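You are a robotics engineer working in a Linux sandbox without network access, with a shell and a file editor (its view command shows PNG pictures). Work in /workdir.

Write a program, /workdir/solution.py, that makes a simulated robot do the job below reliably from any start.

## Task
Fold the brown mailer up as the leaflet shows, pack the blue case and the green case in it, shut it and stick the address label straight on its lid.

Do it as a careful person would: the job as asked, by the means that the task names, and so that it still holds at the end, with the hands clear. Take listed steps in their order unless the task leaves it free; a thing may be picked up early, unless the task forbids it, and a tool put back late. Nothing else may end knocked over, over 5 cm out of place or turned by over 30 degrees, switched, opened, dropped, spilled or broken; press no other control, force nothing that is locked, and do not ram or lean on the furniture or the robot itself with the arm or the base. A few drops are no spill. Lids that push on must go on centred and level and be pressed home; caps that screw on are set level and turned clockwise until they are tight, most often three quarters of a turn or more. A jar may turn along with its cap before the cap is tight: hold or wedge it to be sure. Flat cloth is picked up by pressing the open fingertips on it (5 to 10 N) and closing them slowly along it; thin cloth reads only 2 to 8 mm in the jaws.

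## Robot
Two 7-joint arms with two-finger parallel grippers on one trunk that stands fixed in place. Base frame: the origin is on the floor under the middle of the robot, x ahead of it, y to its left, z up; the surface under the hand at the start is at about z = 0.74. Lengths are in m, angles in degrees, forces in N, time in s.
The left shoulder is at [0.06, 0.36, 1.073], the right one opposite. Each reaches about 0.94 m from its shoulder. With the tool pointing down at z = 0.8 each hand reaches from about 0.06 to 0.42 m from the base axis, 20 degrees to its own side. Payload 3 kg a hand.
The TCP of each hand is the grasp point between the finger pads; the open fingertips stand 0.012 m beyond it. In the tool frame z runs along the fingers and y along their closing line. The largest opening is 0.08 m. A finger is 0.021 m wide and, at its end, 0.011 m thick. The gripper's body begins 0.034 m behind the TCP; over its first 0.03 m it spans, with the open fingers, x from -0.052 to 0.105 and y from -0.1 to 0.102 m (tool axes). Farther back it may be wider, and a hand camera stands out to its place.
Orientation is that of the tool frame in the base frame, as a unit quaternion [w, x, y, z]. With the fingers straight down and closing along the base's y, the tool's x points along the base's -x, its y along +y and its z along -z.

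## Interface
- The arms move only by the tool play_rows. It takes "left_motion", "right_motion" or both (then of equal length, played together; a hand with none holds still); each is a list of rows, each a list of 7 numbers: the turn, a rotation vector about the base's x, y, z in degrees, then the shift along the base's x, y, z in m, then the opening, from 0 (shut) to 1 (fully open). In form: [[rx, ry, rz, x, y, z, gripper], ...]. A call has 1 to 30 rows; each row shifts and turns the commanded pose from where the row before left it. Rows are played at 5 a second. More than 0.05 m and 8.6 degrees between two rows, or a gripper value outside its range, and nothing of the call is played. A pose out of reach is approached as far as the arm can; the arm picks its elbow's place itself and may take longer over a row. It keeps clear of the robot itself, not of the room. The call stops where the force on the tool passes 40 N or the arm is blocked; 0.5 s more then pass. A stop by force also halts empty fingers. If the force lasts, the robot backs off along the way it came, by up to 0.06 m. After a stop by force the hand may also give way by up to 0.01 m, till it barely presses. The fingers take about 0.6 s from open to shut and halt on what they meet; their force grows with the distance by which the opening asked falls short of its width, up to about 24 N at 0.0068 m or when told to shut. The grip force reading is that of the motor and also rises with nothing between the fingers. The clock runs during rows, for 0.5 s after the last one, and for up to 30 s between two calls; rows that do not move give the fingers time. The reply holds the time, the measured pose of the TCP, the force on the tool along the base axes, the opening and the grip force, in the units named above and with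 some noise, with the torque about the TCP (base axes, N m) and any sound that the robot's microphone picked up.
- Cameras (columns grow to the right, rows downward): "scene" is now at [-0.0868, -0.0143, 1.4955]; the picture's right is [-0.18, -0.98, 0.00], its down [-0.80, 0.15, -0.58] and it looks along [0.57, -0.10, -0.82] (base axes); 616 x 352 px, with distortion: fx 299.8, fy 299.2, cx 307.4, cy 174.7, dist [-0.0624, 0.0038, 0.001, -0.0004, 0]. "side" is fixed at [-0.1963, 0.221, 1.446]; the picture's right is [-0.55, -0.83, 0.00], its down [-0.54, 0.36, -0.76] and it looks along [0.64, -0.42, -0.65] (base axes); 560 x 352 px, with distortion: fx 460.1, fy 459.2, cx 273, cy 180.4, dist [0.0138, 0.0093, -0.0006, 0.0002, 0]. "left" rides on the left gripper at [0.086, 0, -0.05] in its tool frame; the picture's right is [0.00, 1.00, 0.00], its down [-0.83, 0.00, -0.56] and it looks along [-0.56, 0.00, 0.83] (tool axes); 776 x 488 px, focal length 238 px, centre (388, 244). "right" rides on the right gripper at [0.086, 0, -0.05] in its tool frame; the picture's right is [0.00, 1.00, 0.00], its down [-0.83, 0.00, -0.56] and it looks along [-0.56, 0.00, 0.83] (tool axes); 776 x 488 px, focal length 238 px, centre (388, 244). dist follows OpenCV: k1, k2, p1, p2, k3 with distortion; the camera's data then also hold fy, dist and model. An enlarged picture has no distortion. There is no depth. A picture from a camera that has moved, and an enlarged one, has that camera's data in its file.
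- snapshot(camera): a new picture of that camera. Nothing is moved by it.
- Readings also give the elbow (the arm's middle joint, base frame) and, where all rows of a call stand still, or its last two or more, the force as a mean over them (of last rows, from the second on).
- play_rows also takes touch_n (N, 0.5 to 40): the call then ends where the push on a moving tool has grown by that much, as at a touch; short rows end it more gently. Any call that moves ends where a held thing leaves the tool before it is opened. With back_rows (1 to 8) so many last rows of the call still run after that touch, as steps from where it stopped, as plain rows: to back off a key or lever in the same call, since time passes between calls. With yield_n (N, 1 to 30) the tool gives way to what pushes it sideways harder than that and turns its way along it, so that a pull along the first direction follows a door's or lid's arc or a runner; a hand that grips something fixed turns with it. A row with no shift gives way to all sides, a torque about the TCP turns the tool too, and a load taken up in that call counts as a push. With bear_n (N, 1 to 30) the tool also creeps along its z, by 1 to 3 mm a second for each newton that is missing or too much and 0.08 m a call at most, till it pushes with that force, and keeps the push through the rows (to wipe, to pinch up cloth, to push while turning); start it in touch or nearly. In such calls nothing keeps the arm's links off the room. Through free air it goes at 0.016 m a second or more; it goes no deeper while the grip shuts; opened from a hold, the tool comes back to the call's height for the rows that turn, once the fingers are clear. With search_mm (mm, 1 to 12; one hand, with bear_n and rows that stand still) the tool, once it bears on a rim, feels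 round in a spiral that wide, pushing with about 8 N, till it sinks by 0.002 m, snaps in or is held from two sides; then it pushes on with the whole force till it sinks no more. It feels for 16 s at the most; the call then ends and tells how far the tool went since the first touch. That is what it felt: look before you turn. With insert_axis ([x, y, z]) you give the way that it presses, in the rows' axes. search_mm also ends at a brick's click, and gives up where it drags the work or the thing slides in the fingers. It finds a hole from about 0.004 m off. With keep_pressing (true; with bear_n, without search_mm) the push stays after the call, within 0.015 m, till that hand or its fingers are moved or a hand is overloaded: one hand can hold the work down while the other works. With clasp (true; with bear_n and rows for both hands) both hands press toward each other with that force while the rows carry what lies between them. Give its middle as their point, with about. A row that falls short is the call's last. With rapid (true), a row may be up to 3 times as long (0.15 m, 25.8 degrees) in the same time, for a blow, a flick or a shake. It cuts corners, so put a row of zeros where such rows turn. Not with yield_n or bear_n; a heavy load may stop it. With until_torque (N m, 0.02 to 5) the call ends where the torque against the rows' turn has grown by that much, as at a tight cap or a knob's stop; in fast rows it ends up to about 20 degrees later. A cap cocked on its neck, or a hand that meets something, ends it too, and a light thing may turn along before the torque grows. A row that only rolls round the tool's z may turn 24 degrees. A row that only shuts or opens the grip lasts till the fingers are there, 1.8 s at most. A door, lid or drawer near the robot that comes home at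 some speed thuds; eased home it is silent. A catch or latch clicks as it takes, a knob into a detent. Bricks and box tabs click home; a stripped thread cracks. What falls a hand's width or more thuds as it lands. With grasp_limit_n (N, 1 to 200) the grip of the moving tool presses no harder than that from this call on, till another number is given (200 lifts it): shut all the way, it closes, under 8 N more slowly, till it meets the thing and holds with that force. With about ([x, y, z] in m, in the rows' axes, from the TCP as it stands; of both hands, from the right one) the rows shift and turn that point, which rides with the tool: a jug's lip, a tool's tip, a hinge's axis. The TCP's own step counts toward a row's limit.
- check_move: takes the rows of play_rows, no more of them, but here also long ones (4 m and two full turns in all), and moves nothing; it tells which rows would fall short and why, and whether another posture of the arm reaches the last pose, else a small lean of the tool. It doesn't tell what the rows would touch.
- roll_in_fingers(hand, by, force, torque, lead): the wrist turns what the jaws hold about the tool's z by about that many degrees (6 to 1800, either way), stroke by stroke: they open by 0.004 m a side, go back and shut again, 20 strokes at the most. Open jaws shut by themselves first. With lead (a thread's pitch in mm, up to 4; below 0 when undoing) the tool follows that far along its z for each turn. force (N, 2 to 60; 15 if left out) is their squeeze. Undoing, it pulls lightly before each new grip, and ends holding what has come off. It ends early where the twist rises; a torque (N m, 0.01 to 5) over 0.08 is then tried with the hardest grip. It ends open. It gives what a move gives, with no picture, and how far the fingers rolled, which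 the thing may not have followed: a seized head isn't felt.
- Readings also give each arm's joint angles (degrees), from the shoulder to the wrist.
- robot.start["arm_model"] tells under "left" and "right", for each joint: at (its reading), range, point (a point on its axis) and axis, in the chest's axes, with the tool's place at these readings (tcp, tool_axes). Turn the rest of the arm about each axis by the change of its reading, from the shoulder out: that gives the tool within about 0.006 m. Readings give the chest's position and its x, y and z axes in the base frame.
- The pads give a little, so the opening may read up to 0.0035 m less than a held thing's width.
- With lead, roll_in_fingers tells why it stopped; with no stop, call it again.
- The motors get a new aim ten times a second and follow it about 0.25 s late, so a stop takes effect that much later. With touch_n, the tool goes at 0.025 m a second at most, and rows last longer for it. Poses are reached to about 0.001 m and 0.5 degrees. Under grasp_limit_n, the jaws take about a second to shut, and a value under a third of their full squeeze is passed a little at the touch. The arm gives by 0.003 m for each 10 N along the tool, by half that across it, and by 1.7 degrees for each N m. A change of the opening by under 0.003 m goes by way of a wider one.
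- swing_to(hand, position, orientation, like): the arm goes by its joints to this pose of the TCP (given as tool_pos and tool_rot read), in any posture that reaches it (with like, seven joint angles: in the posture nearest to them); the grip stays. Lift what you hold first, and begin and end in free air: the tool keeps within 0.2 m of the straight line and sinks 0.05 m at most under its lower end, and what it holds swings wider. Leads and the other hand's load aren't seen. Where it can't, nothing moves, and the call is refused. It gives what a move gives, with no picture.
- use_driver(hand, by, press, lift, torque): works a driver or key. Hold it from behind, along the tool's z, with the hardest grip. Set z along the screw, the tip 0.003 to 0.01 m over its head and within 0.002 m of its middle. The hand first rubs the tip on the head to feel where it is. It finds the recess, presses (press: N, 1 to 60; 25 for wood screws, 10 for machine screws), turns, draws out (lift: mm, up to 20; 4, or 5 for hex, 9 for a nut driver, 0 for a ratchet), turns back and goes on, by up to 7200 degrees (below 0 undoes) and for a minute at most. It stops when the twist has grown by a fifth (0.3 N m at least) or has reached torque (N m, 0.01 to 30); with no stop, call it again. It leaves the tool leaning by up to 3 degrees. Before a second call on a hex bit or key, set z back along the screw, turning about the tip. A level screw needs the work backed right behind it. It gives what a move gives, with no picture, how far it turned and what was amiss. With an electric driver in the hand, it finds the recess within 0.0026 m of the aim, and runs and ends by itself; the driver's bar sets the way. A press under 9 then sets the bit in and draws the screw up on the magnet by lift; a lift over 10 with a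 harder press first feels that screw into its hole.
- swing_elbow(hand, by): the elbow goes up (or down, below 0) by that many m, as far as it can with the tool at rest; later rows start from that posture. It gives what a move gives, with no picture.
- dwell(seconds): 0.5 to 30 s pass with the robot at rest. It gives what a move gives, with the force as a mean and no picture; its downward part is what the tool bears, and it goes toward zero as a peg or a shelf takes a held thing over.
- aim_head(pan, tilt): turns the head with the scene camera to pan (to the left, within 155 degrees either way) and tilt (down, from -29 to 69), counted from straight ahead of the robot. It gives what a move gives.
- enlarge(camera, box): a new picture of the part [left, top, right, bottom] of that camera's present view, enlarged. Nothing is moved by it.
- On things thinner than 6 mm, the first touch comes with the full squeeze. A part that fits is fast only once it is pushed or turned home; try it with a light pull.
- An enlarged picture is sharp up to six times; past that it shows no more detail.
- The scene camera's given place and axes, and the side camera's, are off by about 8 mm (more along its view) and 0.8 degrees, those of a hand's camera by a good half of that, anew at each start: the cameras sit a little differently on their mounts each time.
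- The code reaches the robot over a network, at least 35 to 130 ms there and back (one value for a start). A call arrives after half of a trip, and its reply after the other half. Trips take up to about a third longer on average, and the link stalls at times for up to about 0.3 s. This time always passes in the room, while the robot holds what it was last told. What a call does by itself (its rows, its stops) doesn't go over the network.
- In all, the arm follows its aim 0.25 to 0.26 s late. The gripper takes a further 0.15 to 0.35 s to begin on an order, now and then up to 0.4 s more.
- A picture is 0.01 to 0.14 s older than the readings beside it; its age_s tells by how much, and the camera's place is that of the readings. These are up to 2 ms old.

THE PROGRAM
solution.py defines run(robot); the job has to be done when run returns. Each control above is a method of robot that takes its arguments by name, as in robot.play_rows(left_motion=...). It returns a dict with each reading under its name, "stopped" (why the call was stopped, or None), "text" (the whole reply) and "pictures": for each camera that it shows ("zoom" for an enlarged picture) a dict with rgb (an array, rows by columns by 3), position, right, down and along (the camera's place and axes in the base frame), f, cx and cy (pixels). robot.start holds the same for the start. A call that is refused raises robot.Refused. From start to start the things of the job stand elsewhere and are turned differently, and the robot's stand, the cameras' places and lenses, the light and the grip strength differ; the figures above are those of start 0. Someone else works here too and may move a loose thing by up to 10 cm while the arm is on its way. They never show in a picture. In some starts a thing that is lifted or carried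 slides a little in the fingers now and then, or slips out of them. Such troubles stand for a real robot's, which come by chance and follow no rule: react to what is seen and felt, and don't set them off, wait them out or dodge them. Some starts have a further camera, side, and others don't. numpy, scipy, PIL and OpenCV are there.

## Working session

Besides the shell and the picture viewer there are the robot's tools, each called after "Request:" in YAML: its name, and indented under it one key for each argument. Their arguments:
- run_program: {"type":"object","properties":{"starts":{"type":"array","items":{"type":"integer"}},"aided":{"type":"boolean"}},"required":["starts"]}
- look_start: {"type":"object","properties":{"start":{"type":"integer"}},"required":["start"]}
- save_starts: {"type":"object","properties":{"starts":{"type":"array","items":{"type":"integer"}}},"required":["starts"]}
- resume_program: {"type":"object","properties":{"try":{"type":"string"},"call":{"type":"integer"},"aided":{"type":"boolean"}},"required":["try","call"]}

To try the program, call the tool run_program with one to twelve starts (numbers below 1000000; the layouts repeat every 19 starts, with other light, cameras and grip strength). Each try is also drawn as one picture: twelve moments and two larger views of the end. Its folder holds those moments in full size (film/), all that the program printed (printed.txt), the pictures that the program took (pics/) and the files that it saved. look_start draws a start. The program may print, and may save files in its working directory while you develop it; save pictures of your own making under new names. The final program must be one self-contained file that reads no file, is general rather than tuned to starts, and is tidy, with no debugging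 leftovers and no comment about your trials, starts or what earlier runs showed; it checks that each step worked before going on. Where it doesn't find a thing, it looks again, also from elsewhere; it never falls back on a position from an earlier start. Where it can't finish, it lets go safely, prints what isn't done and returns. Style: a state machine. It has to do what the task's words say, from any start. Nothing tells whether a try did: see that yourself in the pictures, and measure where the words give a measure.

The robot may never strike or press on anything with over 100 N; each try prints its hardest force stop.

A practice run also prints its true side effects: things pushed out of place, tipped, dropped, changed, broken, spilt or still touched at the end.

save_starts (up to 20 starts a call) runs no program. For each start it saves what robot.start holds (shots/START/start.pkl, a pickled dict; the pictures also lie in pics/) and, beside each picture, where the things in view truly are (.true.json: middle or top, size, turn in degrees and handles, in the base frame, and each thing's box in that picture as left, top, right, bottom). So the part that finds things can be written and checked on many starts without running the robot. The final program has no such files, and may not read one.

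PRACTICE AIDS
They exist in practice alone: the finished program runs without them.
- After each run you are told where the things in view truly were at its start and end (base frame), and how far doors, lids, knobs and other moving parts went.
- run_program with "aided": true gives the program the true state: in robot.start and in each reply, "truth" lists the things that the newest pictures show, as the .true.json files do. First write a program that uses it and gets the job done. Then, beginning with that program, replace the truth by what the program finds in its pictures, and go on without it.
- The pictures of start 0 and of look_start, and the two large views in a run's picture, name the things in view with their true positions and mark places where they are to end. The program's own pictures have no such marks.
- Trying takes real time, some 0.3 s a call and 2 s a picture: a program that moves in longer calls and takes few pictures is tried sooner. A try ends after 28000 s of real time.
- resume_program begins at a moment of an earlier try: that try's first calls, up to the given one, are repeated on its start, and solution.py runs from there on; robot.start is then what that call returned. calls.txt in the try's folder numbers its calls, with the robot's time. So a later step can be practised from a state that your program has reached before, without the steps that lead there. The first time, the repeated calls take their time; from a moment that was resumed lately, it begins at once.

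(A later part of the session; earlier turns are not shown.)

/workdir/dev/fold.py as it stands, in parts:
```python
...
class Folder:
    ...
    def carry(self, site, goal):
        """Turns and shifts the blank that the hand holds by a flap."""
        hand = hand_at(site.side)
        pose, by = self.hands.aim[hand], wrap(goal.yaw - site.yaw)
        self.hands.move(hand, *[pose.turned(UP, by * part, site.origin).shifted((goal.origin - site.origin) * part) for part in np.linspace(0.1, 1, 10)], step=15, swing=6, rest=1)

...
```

```bash
cd /workdir/dev
ls ../runs | tr '\n' ' '; for r in 029 036 037; do echo == $r; for d in ../runs/$r*; do grep -v '^travel' $d/printed.txt | cut -c1-190; done; done; cat e17.py e18.py
```

```text
002_start4 003_start18 004_start18 005_start18 006_start18 007_start18 008_start18 009_start18 010_start18 011_start18 012_start8 013_start8 014_start8 015_start18 016_start8 017_start8 018_start18 019_start8 020_start8 021_start8 022_start8 023_start8 024_start8 025_start8 026_start8 027_start8 028_start8 029_start8 030_start8 031_start8 032_start4 033_start8 034_start8 035_start27 035_start8 036_start8 037_start8 038_start8 039_start8 040_start8 041_start8 042_start8 043_start8 044_start8 045_start8 046_start8 == 029
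T1.5 8  F [-2.8 -2.7  7.2] [-2.4  1.   9.3] hand [ -0.3 -31.1   0.4] 0.0    card [  3. -15.   0.] 1
T1.5nb 8  F [-2.3 -0.9  8.8] [-0.6 -2.7  9. ] hand [-1.3 29.9  0.3] 0.0    card [ 0. 17.  0.] -1
T5nb 8 stopped in row 6 (ri F [-3.  -0.9  8.2] [-0.5 -0.1  1.1] hand [  0.1 -18.9   0.1] 0.0    card [ 1. -7.  0.] 0
T3_3 3  F [-0.4 -1.3  3.4] [-0.7 -0.7  0.4] hand [-1.8 40.9 -0.4] 0.0    card [1. 9. 0.] -1
T3_16 16  F [-2.2 -1.5 15.9] [-2.1  3.3 14.5] hand [  0.3 -38.   -0.8] 0.0    card [  3. -21.   0.] 1
T3shut 8  F [-2.  -1.7  7.2] [-1.2 -2.4  8. ] hand [ 0.6 39.4  0.6] 0.0    card [ 3. 29.  0.] -1
X3 8  F [-1.9 -1.7  7.3] [ 1.3 -1.9  8.1] hand [-39.3   0.2   0.6] 0.0    card [-21.   3.   0.] 0
X3 8  F [-1.6 -1.8  7.3] [-2.6 -0.5  7.2] hand [39.6  1.5  0.4] 0.0    card [26. -1.  0.] -1
R1.5 8  F [-2.3 -0.8  7.4] [-0.3 -0.4  6.2] hand [ 0.4 -0.1  0. ] 30.0    card [1. 0. 0.] 8
R5 8  F [-3.  -1.5  9.6] [ 1.3 -1.6  9.8] hand [ 3.7 -0.1  1.2] -30.0    card [-3.  3.  0.] -4
R3_3 3  F [-0.8 -0.6  2.4] [0.9 0.  3.9] hand [0.1 0.1 0. ] 30.0    card [0. 0. 0.] 4
R3nb 8  F [-2.9 -2.2  9.6] [ 0.5 -1.4  9.7] hand [2.3 0.1 0.6] -30.0    card [-1.  1.  0.] -5
== 036
hold     t=13 l p[-142.3    0.6   17.3] e[0.7 0.6 8.8] F[-1.6 -8.4 29.2] T[-25.4  15.3  -1. ] w64.1 
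inner grip 3 z14.8 in-0.9 up-0.7 w61.9 F5.1/0.3 -> in-0.2 up11.5 w58.5 F0.3/0.5           t=32  | lwt=-1 liw=1 @[-1. -0.  2.] 0 0
inner grip 5 z13.3 in-3.4 up0.2 w60.2 F6.6/0.1 -> in-3.0 up13.2 w54.0 F8.1/1.7           t=51  | lwt=-1 riw=7 liw=2 rwt=6 @[-1. -0.  2.] 0 0
inner pad 4 z15.2 in4.0 up-0.5 w78.9 F5.1/0.6 -> in5.4 up10.7 w78.6 F2.8/0.5           t=65  | lwt=-1 riw=2 liw=2 rwt=3 row=4 @[0. 0. 2.] 0 0
["right joints allow a turn about the tool's z of: [240.0, -190.0]"]
inner side 4 z12.9 in3.4 up-0.2 w29.9 F3.9/0.0 -> in4.3 up11.3 w30.0 F2.6/0.1           t=82  | lwt=-1 liw=2 riw=3 rwt=3 row=4 @[0. 0. 2.] 0 0
holder   t=84 l p[-143.3    1.3   17.3] e[-2.9  3.9  8.8] F[-4.1 -2.6 26.7] T[-40.5  17.7 -10. ] w64.1 
FAIL grip it found no way there; nothing moved
FAIL grip it found no way there; nothing moved
FAIL pad it found no way there; nothing moved
["right joints allow a turn about the tool's z of: [110.0, -310.0]"]
front side 4 z12.6 in3.7 up-0.7 w29.7 F3.2/0.4 -> in7.8 up11.8 w29.7 F2.3/-2.3           t=108  | liw=2 fw=1 @[-0.  1.  2.] 0 0
holder   t=110 l p[-144.     1.8   17.5] e[-2.7  4.7  9. ] F[-1.4 -1.7 26.3] T[-32.7  15.5   3. ] w64.1 
tuck  grip 3 z13.1 in-2.7 up1.6 w63.2 F4.3/1.4 -> in0.1 up13.1 w41.0 F0.2/0.9           t=132  | lwt=-1 liw=2 fw=1 @[ 0. -1.  2.] -0 0
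tuck  grip 5 z14.5 in-2.8 up-1.1 w61.5 F6.6/-0.3 -> in-1.8 up11.2 w61.5 F5.8/0.8           t=149  | lwt=-1 liw=2 lid=2 bw=2 fw=1 @[ 0. -1.  2.] -1 0
tuck  pad 4 z15.5 in4.0 up-2.3 w77.6 F3.4/0.7 -> in4.4 up11.1 w77.7 F4.0/0.2           t=164  | lwt=-1 liw=2 lid=2 bw=2 fw=1 @[0. 0. 2.] 0 0
["right joints allow a turn about the tool's z of: [280.0, -70.0]"]
tuck  side 4 z12.2 in3.2 up0.0 w29.9 F3.6/0.6 -> in2.9 up11.4 w29.9 F6.0/-1.0           t=182  | lwt=-1 liw=2 lid=2 bw=2 fw=1 @[0. 0. 2.] 0 0
holder   t=184 l p[-141.7    2.1   18.4] e[-0.1  3.9  9.9] F[-1.2 -2.6 27.8] T[-31.   12.9 -10. ] w64.1 
== 037
hold     t=13 l p[-142.1    0.3   17.3] e[1.  0.3 8.1] F[ 0.4 -9.9 27.1] T[-17.9  14.1   4. ] w64.0 
landed   t=22 r p[ 25.6 -72.4  15.1] e[-0.4 -1.1  1. ] F[0.8 0.6 3.3] T[-17.7   4.9   0. ] w80.0 
met      t=25 r p[ 27.  -62.9  14.7] e[ 1.  -1.4 -0.4] F[ 0.9 -4.5  2.4] T[-24.3  -6.   -1. ] w80.0 
45       t=29 r p[ 26.3 -43.3  55. ] e[ 0.3 -0.2 -1.1] F[-0.5  0.1 -0.1] T[ 0.2 -1.   0. ] w80.0  | liw=1 @[-0.  2.  2.] 0 0
RETRY the front wall slipped off the finger
landed   t=38 r p[ 27.  -71.3  14.7] e[ 1.  -0.1  1.1] F[-0.7  1.7  3.6] T[-19.4   3.5   1. ] w80.0 
met      t=42 r p[ 26.1 -63.6  12.4] e[ 0.1 -1.1 -2.3] F[ 0.8 -3.6  3.3] T[-21.1  -2.1   0. ] w80.0 
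45       t=45 r p[ 27.5 -47.2  52.6] e[ 1.5 -3.2 -3.1] F[ 1.6 -8.5 -0.2] T[-13.4  -4.3  19. ] w80.0  | lwt=8 low=5 fw=5 liw=2 @[-6. 15. 31.] 5 14
set      t=47 r p[ 26.5 -72.7  18.9] e[ 0.5 -0.2  0.2] F[-0.5 -0.7 -0.4] T[-2.4  1.5  3. ] w80.0  | liw=2 @[-2. 16.  2.] 5 0
met      t=50 r p[ 25.8 -56.   18.5] e[-0.2  0.1 -0.2] F[-0.6  0.5  0. ] T[-0.7  2.9  1. ] w80.0 
60       t=53 r p[ 26.2 -29.8  52.7] e[ 0.2 -0.7  0. ] F[ 0.2 -0.4  0.8] T[-0.2  1.   1. ] w80.0  | liw=2 @[-3. 15.  2.] 5 0
RETRY the front wall slipped off the finger
landed   t=60 r p[ 24.4 -71.1  12.8] e[-1.6  0.2  1.3] F[0.3 0.6 4.4] T[-23.1  -7.6   1. ] w80.0 
met      t=64 r p[ 25.  -60.8  14.6] e[-1.  -1.3  1.8] F[ 0.1 -4.4  1.1] T[-6.4  2.   1. ] w80.0 
45       t=67 r p[ 27.1 -43.6  53.4] e[ 1.1 -2.6 -0.4] F[ 3.6 -9.4 -0.4] T[-11.2  -5.8  24. ] w80.0  | lwt=7 low=6 fw=7 lbe=2 @[-6. 16. 29.] 6 14
set      t=69 r p[ 26.4 -68.8  18. ] e[0.4 0.7 1.2] F[-0.6  0.   0.2] T[-0.4 -4.1 -1. ] w80.0  | lfe=1 lbe=1 llw=1 @[-1. 15.  2.] 6 0
met      t=72 r p[ 25.1 -53.8  19.8] e[-0.9 -0.1  3. ] F[-0.1 -0.4 -0.4] T[ 0.2 -1.  -2. ] w80.0 
60       t=75 r p[ 25.4 -26.6  54.5] e[-0.6  0.   3.7] F[-1.4  0.1  0.1] T[-0.7 -2.1  0. ] w80.0  | lfe=1 lbe=1 @[-1. 15.  2.] 5 0
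RETRY the front wall slipped off the finger
TROUBLE gave up ["right joints allow a turn about the tool's z of: [70.0, -80.0]"]
trouble  t=76 l p[-141.7    1.1   17.7] e[-1.   6.2  8.5] F[ 0.9  4.2 27.1] T[-31.   10.4  31. ] w63.9 
trouble  t=76 r p[ 25.3 -26.9 102.9] e[-0.7 -0.3  2.1] F[-0.3  1.2 -0.9] T[-0.5  3.  -3. ] w80.0  | lfe=1 lbe=1 llw=1 @[-1. 15.  2.] 5 0
def main(H,F,S):
    D.pics=False
    H.move('left',Pose(vec(.45,.36,1.0),np.diag([-1.,1,-1]),80))
    for name,edge,out,cam,s,n in (('right lid wing',(121,155),OUTWARD,FRONT,9,15),('right back ear',(121,68),OUTWARD,FRONT,6,10),('right front ear',(121,-68),OUTWARD,FRONT,6,10),('right inner wall',(204.5,-24),OUTWARD,FRONT,9,15),
          ('left front ear',(-121,-68),INWARD,FRONT,9,15),('left inner wall',(-204.5,-24),INWARD,FRONT,6,10),('tuck flap',(0,242),BACK,OUTWARD,9,15),('front wall',(30,-103.5),FRONT,OUTWARD,9,15)):
        S=locate('scene'); F.lift_flap(S,edge,out,cam,s,n); a=D.T.get('brown mailer '+name,{}).get('now'); truth('right'); S2=locate('scene')
        print(name,a,'set',D.T.get('brown mailer '+name,{}).get('now'),'moved',S.local(S2.origin)[:2],'t',H.reply['clock'])
def here(side=1): truth('right' if side>0 else 'left'); return locate('scene').facing(side)
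def lift(F,side,flap,cam):
    for k in range(3):
        try: return F.lift_flap(here(side),flap,cam)
        except Trouble as e:
            print('RETRY',str(e)[:80]); h=hand_at(side); F.hands.move(h,F.hands.aim[h].raised(4)); F.hands.move(h,F.hands.aim[h].raised(30).opened(80),grasp_limit_n=200)
def main(H,F,S):
    lift(F,-1,SIDE_FLAP,FRONT); note('set',None,'left')
    H.move('left',H.aim['left'].raised(80).shifted(vec(0,.08,0)))
    lift(F,1,SIDE_FLAP,FRONT); note('set',None,'right')
    lift(F,1,FRONT_WALL,OUTWARD); note('set',None,'right')
    lift(F,1,TUCK_FLAP,OUTWARD); note('set',None,'right')
    F.hold(here(-1),(180,0),OUTWARD)
    F.fold_back_wall(here()); note('BACK','right',True)
    F.fold_front_wall(here()); note('FRONT','right',True)
    F.fold_ear(here(),-1); note('EAR','right',True)
    F.fold_ear(here(),1); note('EAR','right',True)
    F.let_go(S.facing(-1)); note('left',None,'left')
```

```bash
cd /workdir/dev; cat lay.py ortho.py; python lay.py; python ortho.py; ls /tmp/*.png
```

```text
import json,glob,numpy as np
EDGE=[.25,.40,.33,.33,.20,.28,.50,.36,.39,.24,.40,.42,.41,.46,.27,.29,.40,.42,.39]
def things(k):
    T={}
    for f in glob.glob('/workdir/shots/%d/pics/*.true.json'%k):
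        for t in json.load(open(f))['things']:
            c=t.get('centre') or t.get('middle') or t.get('top'); T[(t['name'],round(c[0],2),round(c[1],2))]=dict(t,c=c)
    return list(T.values())
if __name__=='__main__':
  for k in np.argsort(EDGE):
    T=things(k); g=lambda n:[t for t in T if t['name']==n]
    f=g('label feeder'); m=g('brown mailer'); s='%2d edge %.2f'%(k,EDGE[k])
    for n in('label feeder','address label','brown mailer','case'): s+=' %s '%n[:5]+' '.join('(%.2f %.2f %4.0f)'%(*t['c'][:2],t['yaw']) for t in g(n))
    s+=' pin '+' '.join('(%.2f %.2f)'%tuple(t['c'][:2]) for t in g('guide pin'))
    print(s)
import pickle,json,cv2,numpy as np,sys
def proj(c,P):
    d=P-np.array(c['position']); z=d@np.array(c['along']); x=d@np.array(c['right'])/z; y=d@np.array(c['down'])/z
    k=c.get('dist')
    if k is not None:
        r2=x*x+y*y; m=1+k[0]*r2+k[1]*r2*r2
        x,y=x*m+2*k[2]*x*y+k[3]*(r2+2*x*x),y*m+k[2]*(r2+2*y*y)+2*k[3]*x*y
    return c['f']*x+c['cx'],c.get('fy',c['f'])*y+c['cy']
out=[]
for s in range(19):
    st=pickle.load(open(f'/workdir/shots/{s}/start.pkl','rb')); c=st['pictures']['scene']
    X,Y=np.meshgrid(np.arange(1.05,0.1,-0.003),np.arange(0.5,-0.7,-0.003),indexing='ij')
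    u,v=proj(c,np.stack([X,Y,0*X+0.74],-1))
    im=cv2.remap(c['rgb'][...,::-1].copy(),u.astype('f4'),v.astype('f4'),cv2.INTER_LINEAR)
    im=np.clip(255*(im/np.percentile(im,99))**0.8,0,255).astype('u1')
    for x in(0.3,0.5,0.7,0.9):
        for y in (0.4,0.2,0,-0.2,-0.4,-0.6): cv2.circle(im,(int((0.5-y)/0.003),int((1.05-x)/0.003)),2,(0,0,255) if y else (0,255,255),-1)
    cv2.putText(im,str(s),(3,18),0,0.7,(0,255,255),2); out.append(im)
out.append(out[0]*0)
cv2.imwrite('/tmp/m.png',np.vstack([np.hstack(out[i:i+5]) for i in range(0,20,5)]))
 4 edge 0.20 label (0.56 -0.34  -90) addre (0.51 -0.34  -90) brown (0.34 -0.05 -113) case (0.50 0.10   81) (0.42 0.22  -35) pin 
 9 edge 0.24 label (0.59 -0.46 -118) addre (0.55 -0.44 -118) brown (0.45 -0.29   23) case (0.35 0.04 -102) (0.54 0.04  -21) pin 
 0 edge 0.25 label (0.51 -0.48  -77) addre (0.46 -0.49  -77) brown (0.47 -0.28    6) case (0.36 0.01 -111) (0.53 0.17 -144) pin 
14 edge 0.27 label (0.60 -0.46  -80) addre (0.55 -0.47  -80) brown (0.48 -0.23  -41) case (0.38 0.09  -46) (0.49 0.08 -124) pin 
 5 edge 0.28 label (0.46 -0.46  -68) addre (0.42 -0.48  -68) brown (0.40 -0.18  -92) case (0.60 0.19 -107) (0.58 0.04   56) pin 
15 edge 0.29 label (0.65 -0.52  -79) addre (0.60 -0.53  -79) brown (0.49 -0.32   85) case (0.45 0.13   87) (0.40 -0.04  136) pin 
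 3 edge 0.33 label (0.54 -0.41  -54) addre (0.50 -0.44  -54) brown (0.59 -0.09   84) case (0.48 0.20   64) (0.62 0.23 -119) pin (0.44 0.36)
 2 edge 0.33 label (0.62 -0.43 -104) addre (0.57 -0.42 -104) brown (0.56 -0.10 -161) case (0.50 0.27   46) (0.46 0.14  155) pin (0.49 0.36) (0.44 0.36)
 7 edge 0.36 label (0.48 -0.46  -69) addre (0.43 -0.48  -69) brown (0.72 -0.09  100) case (0.45 0.06  -42) (0.57 0.12   94) pin (0.49 0.32) (0.44 0.32)
 8 edge 0.39 label  addre (0.65 -0.47  -63) brown (0.53 -0.12 -104) case (0.73 0.20   80) (0.67 0.06 -111) pin (0.54 0.32) (0.49 0.32)
18 edge 0.39 label (0.67 -0.41  -58) addre (0.63 -0.44  -58) brown (0.51 -0.10  -84) case (0.50 0.15    5) (0.66 0.14   80) pin (0.54 0.36) (0.49 0.36)
10 edge 0.40 label  addre (0.64 -0.36 -119) brown (0.54 -0.10 -105) case (0.68 0.10   70) (0.77 0.23  -29) pin (0.54 0.36) (0.49 0.36)
16 edge 0.40 label (0.54 -0.38  -59) addre (0.50 -0.40  -59) brown (0.61 -0.15  -59) case (0.62 0.16 -140) (0.51 0.28   19) pin (0.54 0.36)
 1 edge 0.40 label (0.72 -0.41 -103) addre (0.68 -0.40 -103) brown (0.57 -0.16   41) case (0.46 0.17   89) (0.72 0.19   48) pin (0.49 0.36) (0.54 0.36)
12 edge 0.41 label (0.67 -0.41  -60) addre (0.62 -0.43  -60) brown (0.63 -0.16  -30) case (0.70 0.24  -43) (0.52 0.07 -137) pin (0.54 0.36) (0.49 0.36)
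11 edge 0.42 label (0.61 -0.43  -69) addre (0.56 -0.44  -69) brown (0.57 -0.16  -42) case (0.52 0.21  -62) (0.68 0.15  144) pin (0.49 0.36) (0.54 0.36)
17 edge 0.42 label (0.56 -0.41  -84) addre (0.52 -0.42  -84) brown (0.59 -0.06   46) case (0.54 0.21   46) (0.71 0.16 -170) pin (0.54 0.36) (0.49 0.36)
13 edge 0.46 label (0.71 -0.47  -90) addre (0.66 -0.47  -90) brown (0.67 -0.09  155) case (0.52 0.18  105) (0.77 0.16  -65) pin (0.59 0.32) (0.54 0.32)
 6 edge 0.50 label  addre (0.80 -0.39 -119) brown (0.63 -0.06 -117) case (0.73 0.28  156) (0.78 0.13  -16) pin (0.59 0.36) (0.64 0.36)
/tmp/layouts.png
/tmp/leaf.png
/tmp/m.png
/tmp/rect.png
/tmp/sc0.png
/tmp/sc1.png
```

View /tmp/m.png

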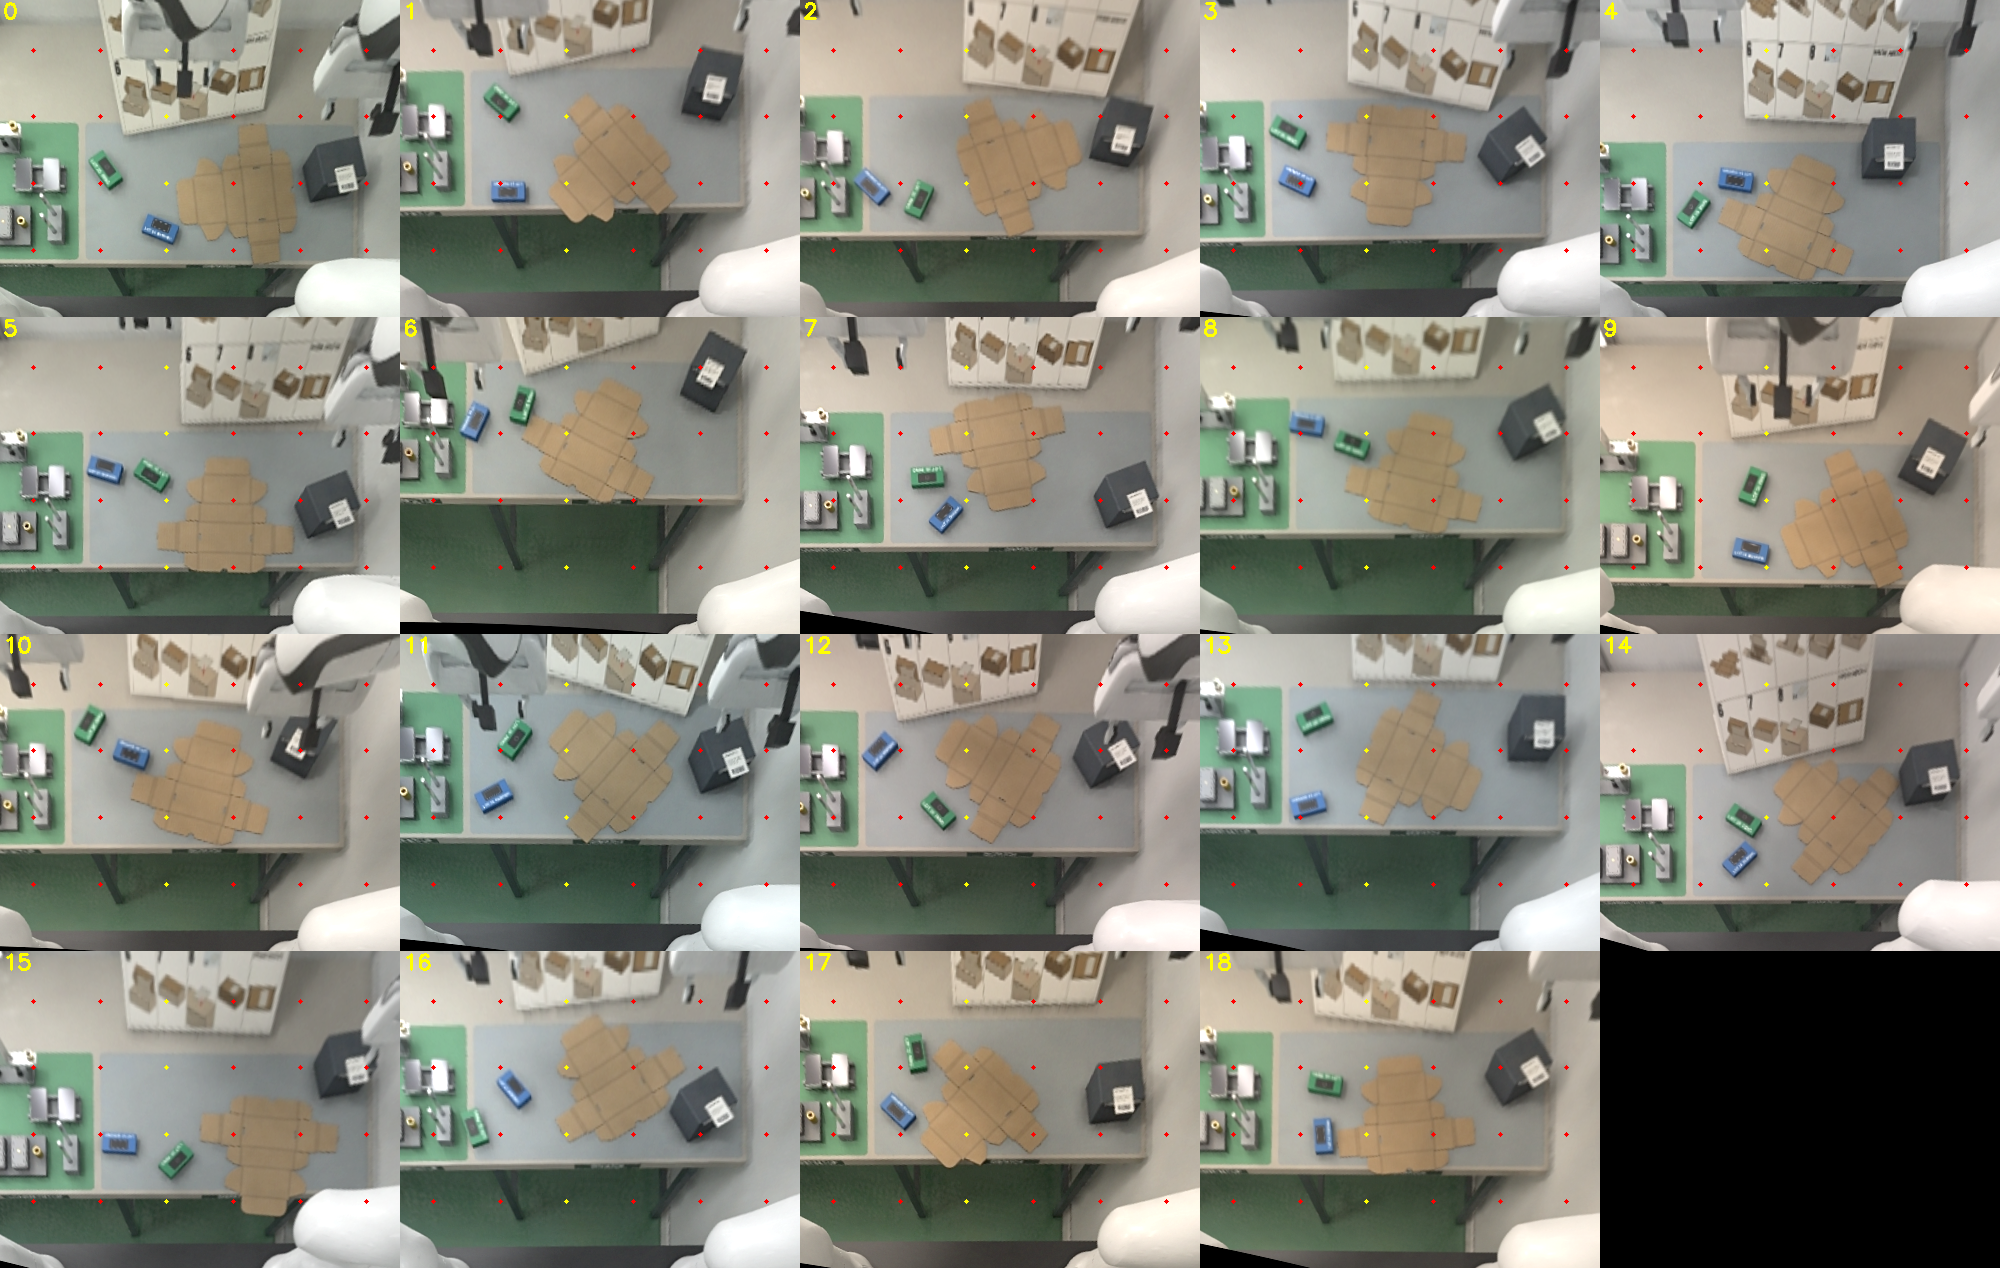

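```bash
cd /workdir/dev; cat e14.py stub.py; grep -v '^travel' ../runs/030*/printed.txt | cut -c1-200 | head -30; python - <<'E'
import json
for t in json.load(open('/workdir/shots/3/pics/000_scene.true.json'))['things']: print({k:v for k,v in t.items() if k!='box'})
E
```

```text
EDGE=.39; Y0=-.07
def now(*names): return [D.T.get('brown mailer '+n,{}).get('now',0) for n in names]
def move_case(H,F,c,yaw,to,yaw2):
    S=Site(vec(*c,.74),wrap(yaw,180),-1); cam=S.components(vec(-1,0,0)); cam=vec(np.sign(cam[0]),0,0)
    p=S.grip((0,0,3),DOWN,cam,80); F.travel(S,p.raised(30),100); H.move('left',p,step=10); H.move('left',p.opened(0),rest=2); note('case','left')
    q=Site(vec(*to,.74),wrap(yaw2,180),-1).grip((0,0,5),DOWN,cam,0); F.travel(S,q.raised(15),40); H.move('left',q,step=5); H.move('left',q.opened(80)); H.move('left',q.opened(80).raised(100))
FL=dict(f=Flap('front wall',vec(30,-45.6,1.5),FRONT,58),r=Flap('right inner wall',vec(148,-22,1.5),OUTWARD,56.5),t=Flap('tuck flap',vec(0,191.2,1.5),BACK,50.8),l=Flap('left inner wall',vec(-148,-22,1.5),INWARD,56.5))
def station(f,over):
    yaw=180-np.degrees(np.arctan2(f.outward[1],f.outward[0])); reach=(f.crease-MIDDLE)@f.outward+f.length-over
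    g=Site(vec(EDGE+reach/1000,Y0,.74),yaw); return Site(g.point((0,-30,0)),yaw)
def main(H,F,S):
    D.pics=False
    if type(H.robot).__name__!='Mock':
        for k in range(4):
            c=min([t for t in truth('scene')+truth('left') if t['name']=='case'],key=lambda t:t['centre'][1])
            try: move_case(H,F,c['centre'][:2],c['yaw'],(.48,.22),0); break
            except Trouble as e: print('slip',e); H.move('left',H.aim['left'].raised(100).opened(80))
    H.move('left',Pose(vec(.45,.36,1.0),np.diag([-1.,1,-1]),80))
    order='frtl'
    F.travel(S,Pose(vec(.45,-.2,.95),np.diag([-1.,1,-1]),0),100)
    g=station(FL['f'],60); F.drag(S,g.point(MIDDLE)-S.point(MIDDLE)); truth('right'); S=locate('scene'); print('GOAL',g.local(S.origin),wrap(S.yaw-g.yaw))
    for i,k in enumerate(order):
        f=FL[k]; g=station(FL[order[i+1]],55) if i<3 else Site(vec(EDGE+.13,Y0,.74),-90)
        f.camera=np.cross(UP,f.outward)*CAM
        F.take(S,f); F.carry(S,f,g); truth('right'); S=locate('scene'); print('GOAL',g.local(S.origin),wrap(S.yaw-g.yaw),'SET',now(f.name)); zoom(size=.3)
CAM=1

import pickle,json,runpy,sys,numpy as np,io,contextlib,ast
from scipy.spatial.transform import Rotation as Rot
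class R:
    class Refused(Exception): pass
    def __init__(s,n=8):
        s.start=pickle.load(open(f'/workdir/shots/{n}/start.pkl','rb')); T=s.start['truth']=json.load(open(f'/workdir/shots/{n}/pics/000_scene.true.json'))['things']
        s.start['arm_model']=ast.literal_eval(open('/workdir/runs/002_start4/printed.txt').read().split('\n')[1])
        T+=[dict(name='brown mailer '+k,now=20.) for k in('front wall','tuck flap','left inner wall','right inner wall')]
        s.s=dict(s.start); s.s['text']=''; s.s['stopped']=None; s.n=0
    def play_rows(s,**k):
        s.n+=1; s.s=dict(s.s)
        for h in('left','right'):
            rows=k.get(h+'_motion',[]); assert len(rows)<=30
            for r in rows:
                assert np.linalg.norm(r[:3])<=8.6 and np.linalg.norm(r[3:6])<=0.05 and 0<=r[6]<=1,r
                s.s[h+'_tool_pos']=np.array(s.s[h+'_tool_pos'])+r[3:6]; q=s.s[h+'_tool_rot']
                q=(Rot.from_rotvec(r[:3],degrees=True)*Rot.from_quat([*q[1:],q[0]])).as_quat(); s.s[h+'_tool_rot']=[q[3],*q[:3]]; s.s[h+'_gripper_width']=r[6]*.08
        return s.s
    def enlarge(s,**k): return dict(s.s,pictures={'zoom':s.start['pictures']['scene']})
    def __getattr__(s,n): return lambda **k:s.s
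r=R(); o=io.StringIO()
with contextlib.redirect_stdout(o): runpy.run_path('/workdir/solution.py')['run'](r)
print('stub ok',r.n,[l[:100] for l in o.getvalue().split('\n') if 'TROUBLE' in l])
case     t=7 l p[-213.1   91.7   16. ] e[ 0.4 -0.5  1. ] F[ 0.2  0.6 -0.3] T[ 1.5  2.4 -2. ] w50.8 
TROUBLE the left hand was stopped: stopped in row 7 (left hand): the held thing left the tool; the commanded pose is now the measured one ["left joints allow a turn about the tool's z of: [310.0, -100
trouble  t=9 l p[-266.6  -16.    53.9] e[0. 0. 0.] F[ 0.2 -1.   0.1] T[ 6.5 -5.6  1. ] w0.0 ['stopped in row 7 (left hand): the held thing left the tool; the commanded pose is now the measured one']
trouble  t=9 r p[180.9  53.6 324.3] e[0. 0. 0.] F[ 0.4 -0.9  0.2] T[ 5.3 -4.9 -2. ] w80.0 
        [([0.528, -0.121, 0.742], -104.0, 0)]
{'name': 'brown mailer', 'centre': [0.594, -0.087, 0.742], 'size': [0.166, 0.091, 0.003], 'yaw': 84.0, 'tilt': 0, 'foot_top_z': [0.74, 0.743]}
{'name': 'case', 'centre': [0.479, 0.205, 0.748], 'size': [0.098, 0.052, 0.016], 'yaw': 64.0, 'tilt': 0, 'foot_top_z': [0.74, 0.756]}
{'name': 'brown mailer inside', 'top': [0.59, -0.087, 0.743], 'size': [0.122, 0.064], 'yaw': 84.0}
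{'name': 'case', 'centre': [0.621, 0.231, 0.748], 'size': [0.098, 0.052, 0.016], 'yaw': -119.0, 'tilt': 0, 'foot_top_z': [0.74, 0.756]}
{'name': 'address label', 'centre': [0.498, -0.437, 0.815], 'size': [0.05, 0.066, 0.0], 'yaw': -54.0, 'tilt': 0, 'foot_top_z': [0.815, 0.816]}
{'name': 'label feeder', 'centre': [0.538, -0.407, 0.777], 'size': [0.12, 0.118, 0.075], 'yaw': -54.0, 'tilt': 0, 'foot_top_z': [0.74, 0.815]}
{'name': 'brown mailer left inner wall', 'centre': [0.576, -0.263, 0.742], 'handles': [[0.574, -0.284, 0.742]], 'moves': 'turns', 'axis': [-0.99, 0.1, 0.0], 'pivot': [0.579, -0.235, 0.742], 'now': -0.0, 'shut_open': [90.0, 0.0]}
{'name': 'brown mailer left wall top', 'centre': [0.579, -0.232, 0.742], 'moves': 'turns', 'axis': [-0.99, 0.1, 0.0], 'pivot': [0.58, -0.228, 0.742], 'now': -0.0, 'shut_open': [90.0, 0.0]}
{'name': 'brown mailer left outer wall', 'centre': [0.583, -0.199, 0.742], 'moves': 'turns', 'axis': [-0.99, 0.1, 0.0], 'pivot': [0.586, -0.17, 0.742], 'now': -0.0, 'shut_open': [90.0, 0.0]}
{'name': 'brown mailer left back ear', 'centre': [0.511, -0.179, 0.742], 'handles': [[0.514, -0.193, 0.742]], 'moves': 'turns', 'axis': [-0.99, 0.1, 0.0], 'pivot': [0.511, -0.159, 0.742], 'now': 0.0, 'shut_open': [90.0, 0.0]}
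{'name': 'brown mailer left lid wing', 'centre': [0.438, -0.165, 0.742], 'handles': [[0.428, -0.184, 0.742]], 'moves': 'turns', 'axis': [-0.99, 0.1, 0.0], 'pivot': [0.442, -0.144, 0.742], 'now': -0.0, 'shut_open': [90.0, 0.0]}
{'name': 'small black plate', 'centre': [0.555, 0.375, 0.76], 'size': [0.046, 0.092, 0.008], 'yaw': -90.0, 'tilt': 0, 'foot_top_z': [0.756, 0.764]}
{'name': 'brown mailer right inner wall', 'centre': [0.612, 0.088, 0.742], 'handles': [[0.614, 0.109, 0.742]], 'moves': 'turns', 'axis': [0.99, -0.1, 0.0], 'pivot': [0.609, 0.06, 0.742], 'now': -0.0, 'shut_open': [90.0, 0.0]}
{'name': 'guide pin', 'centre': [0.44, 0.365, 0.792], 'size': [0.012, 0.012, 0.094], 'yaw': -90.0, 'tilt': 0, 'foot_top_z': [0.745, 0.839]}
{'name': 'brown mailer left front ear', 'centre': [0.657, -0.194, 0.742], 'handles': [[0.651, -0.207, 0.742]], 'moves': 'turns', 'axis': [-0.99, 0.1, 0.0], 'pivot': [0.661, -0.174, 0.742], 'now': -0.0, 'shut_open': [90.0, 0.0]}
{'name': 'brown mailer right wall top', 'centre': [0.609, 0.057, 0.742], 'moves': 'turns', 'axis': [0.99, -0.1, 0.0], 'pivot': [0.608, 0.053, 0.742], 'now': -0.0, 'shut_open': [90.0, 0.0]}
```

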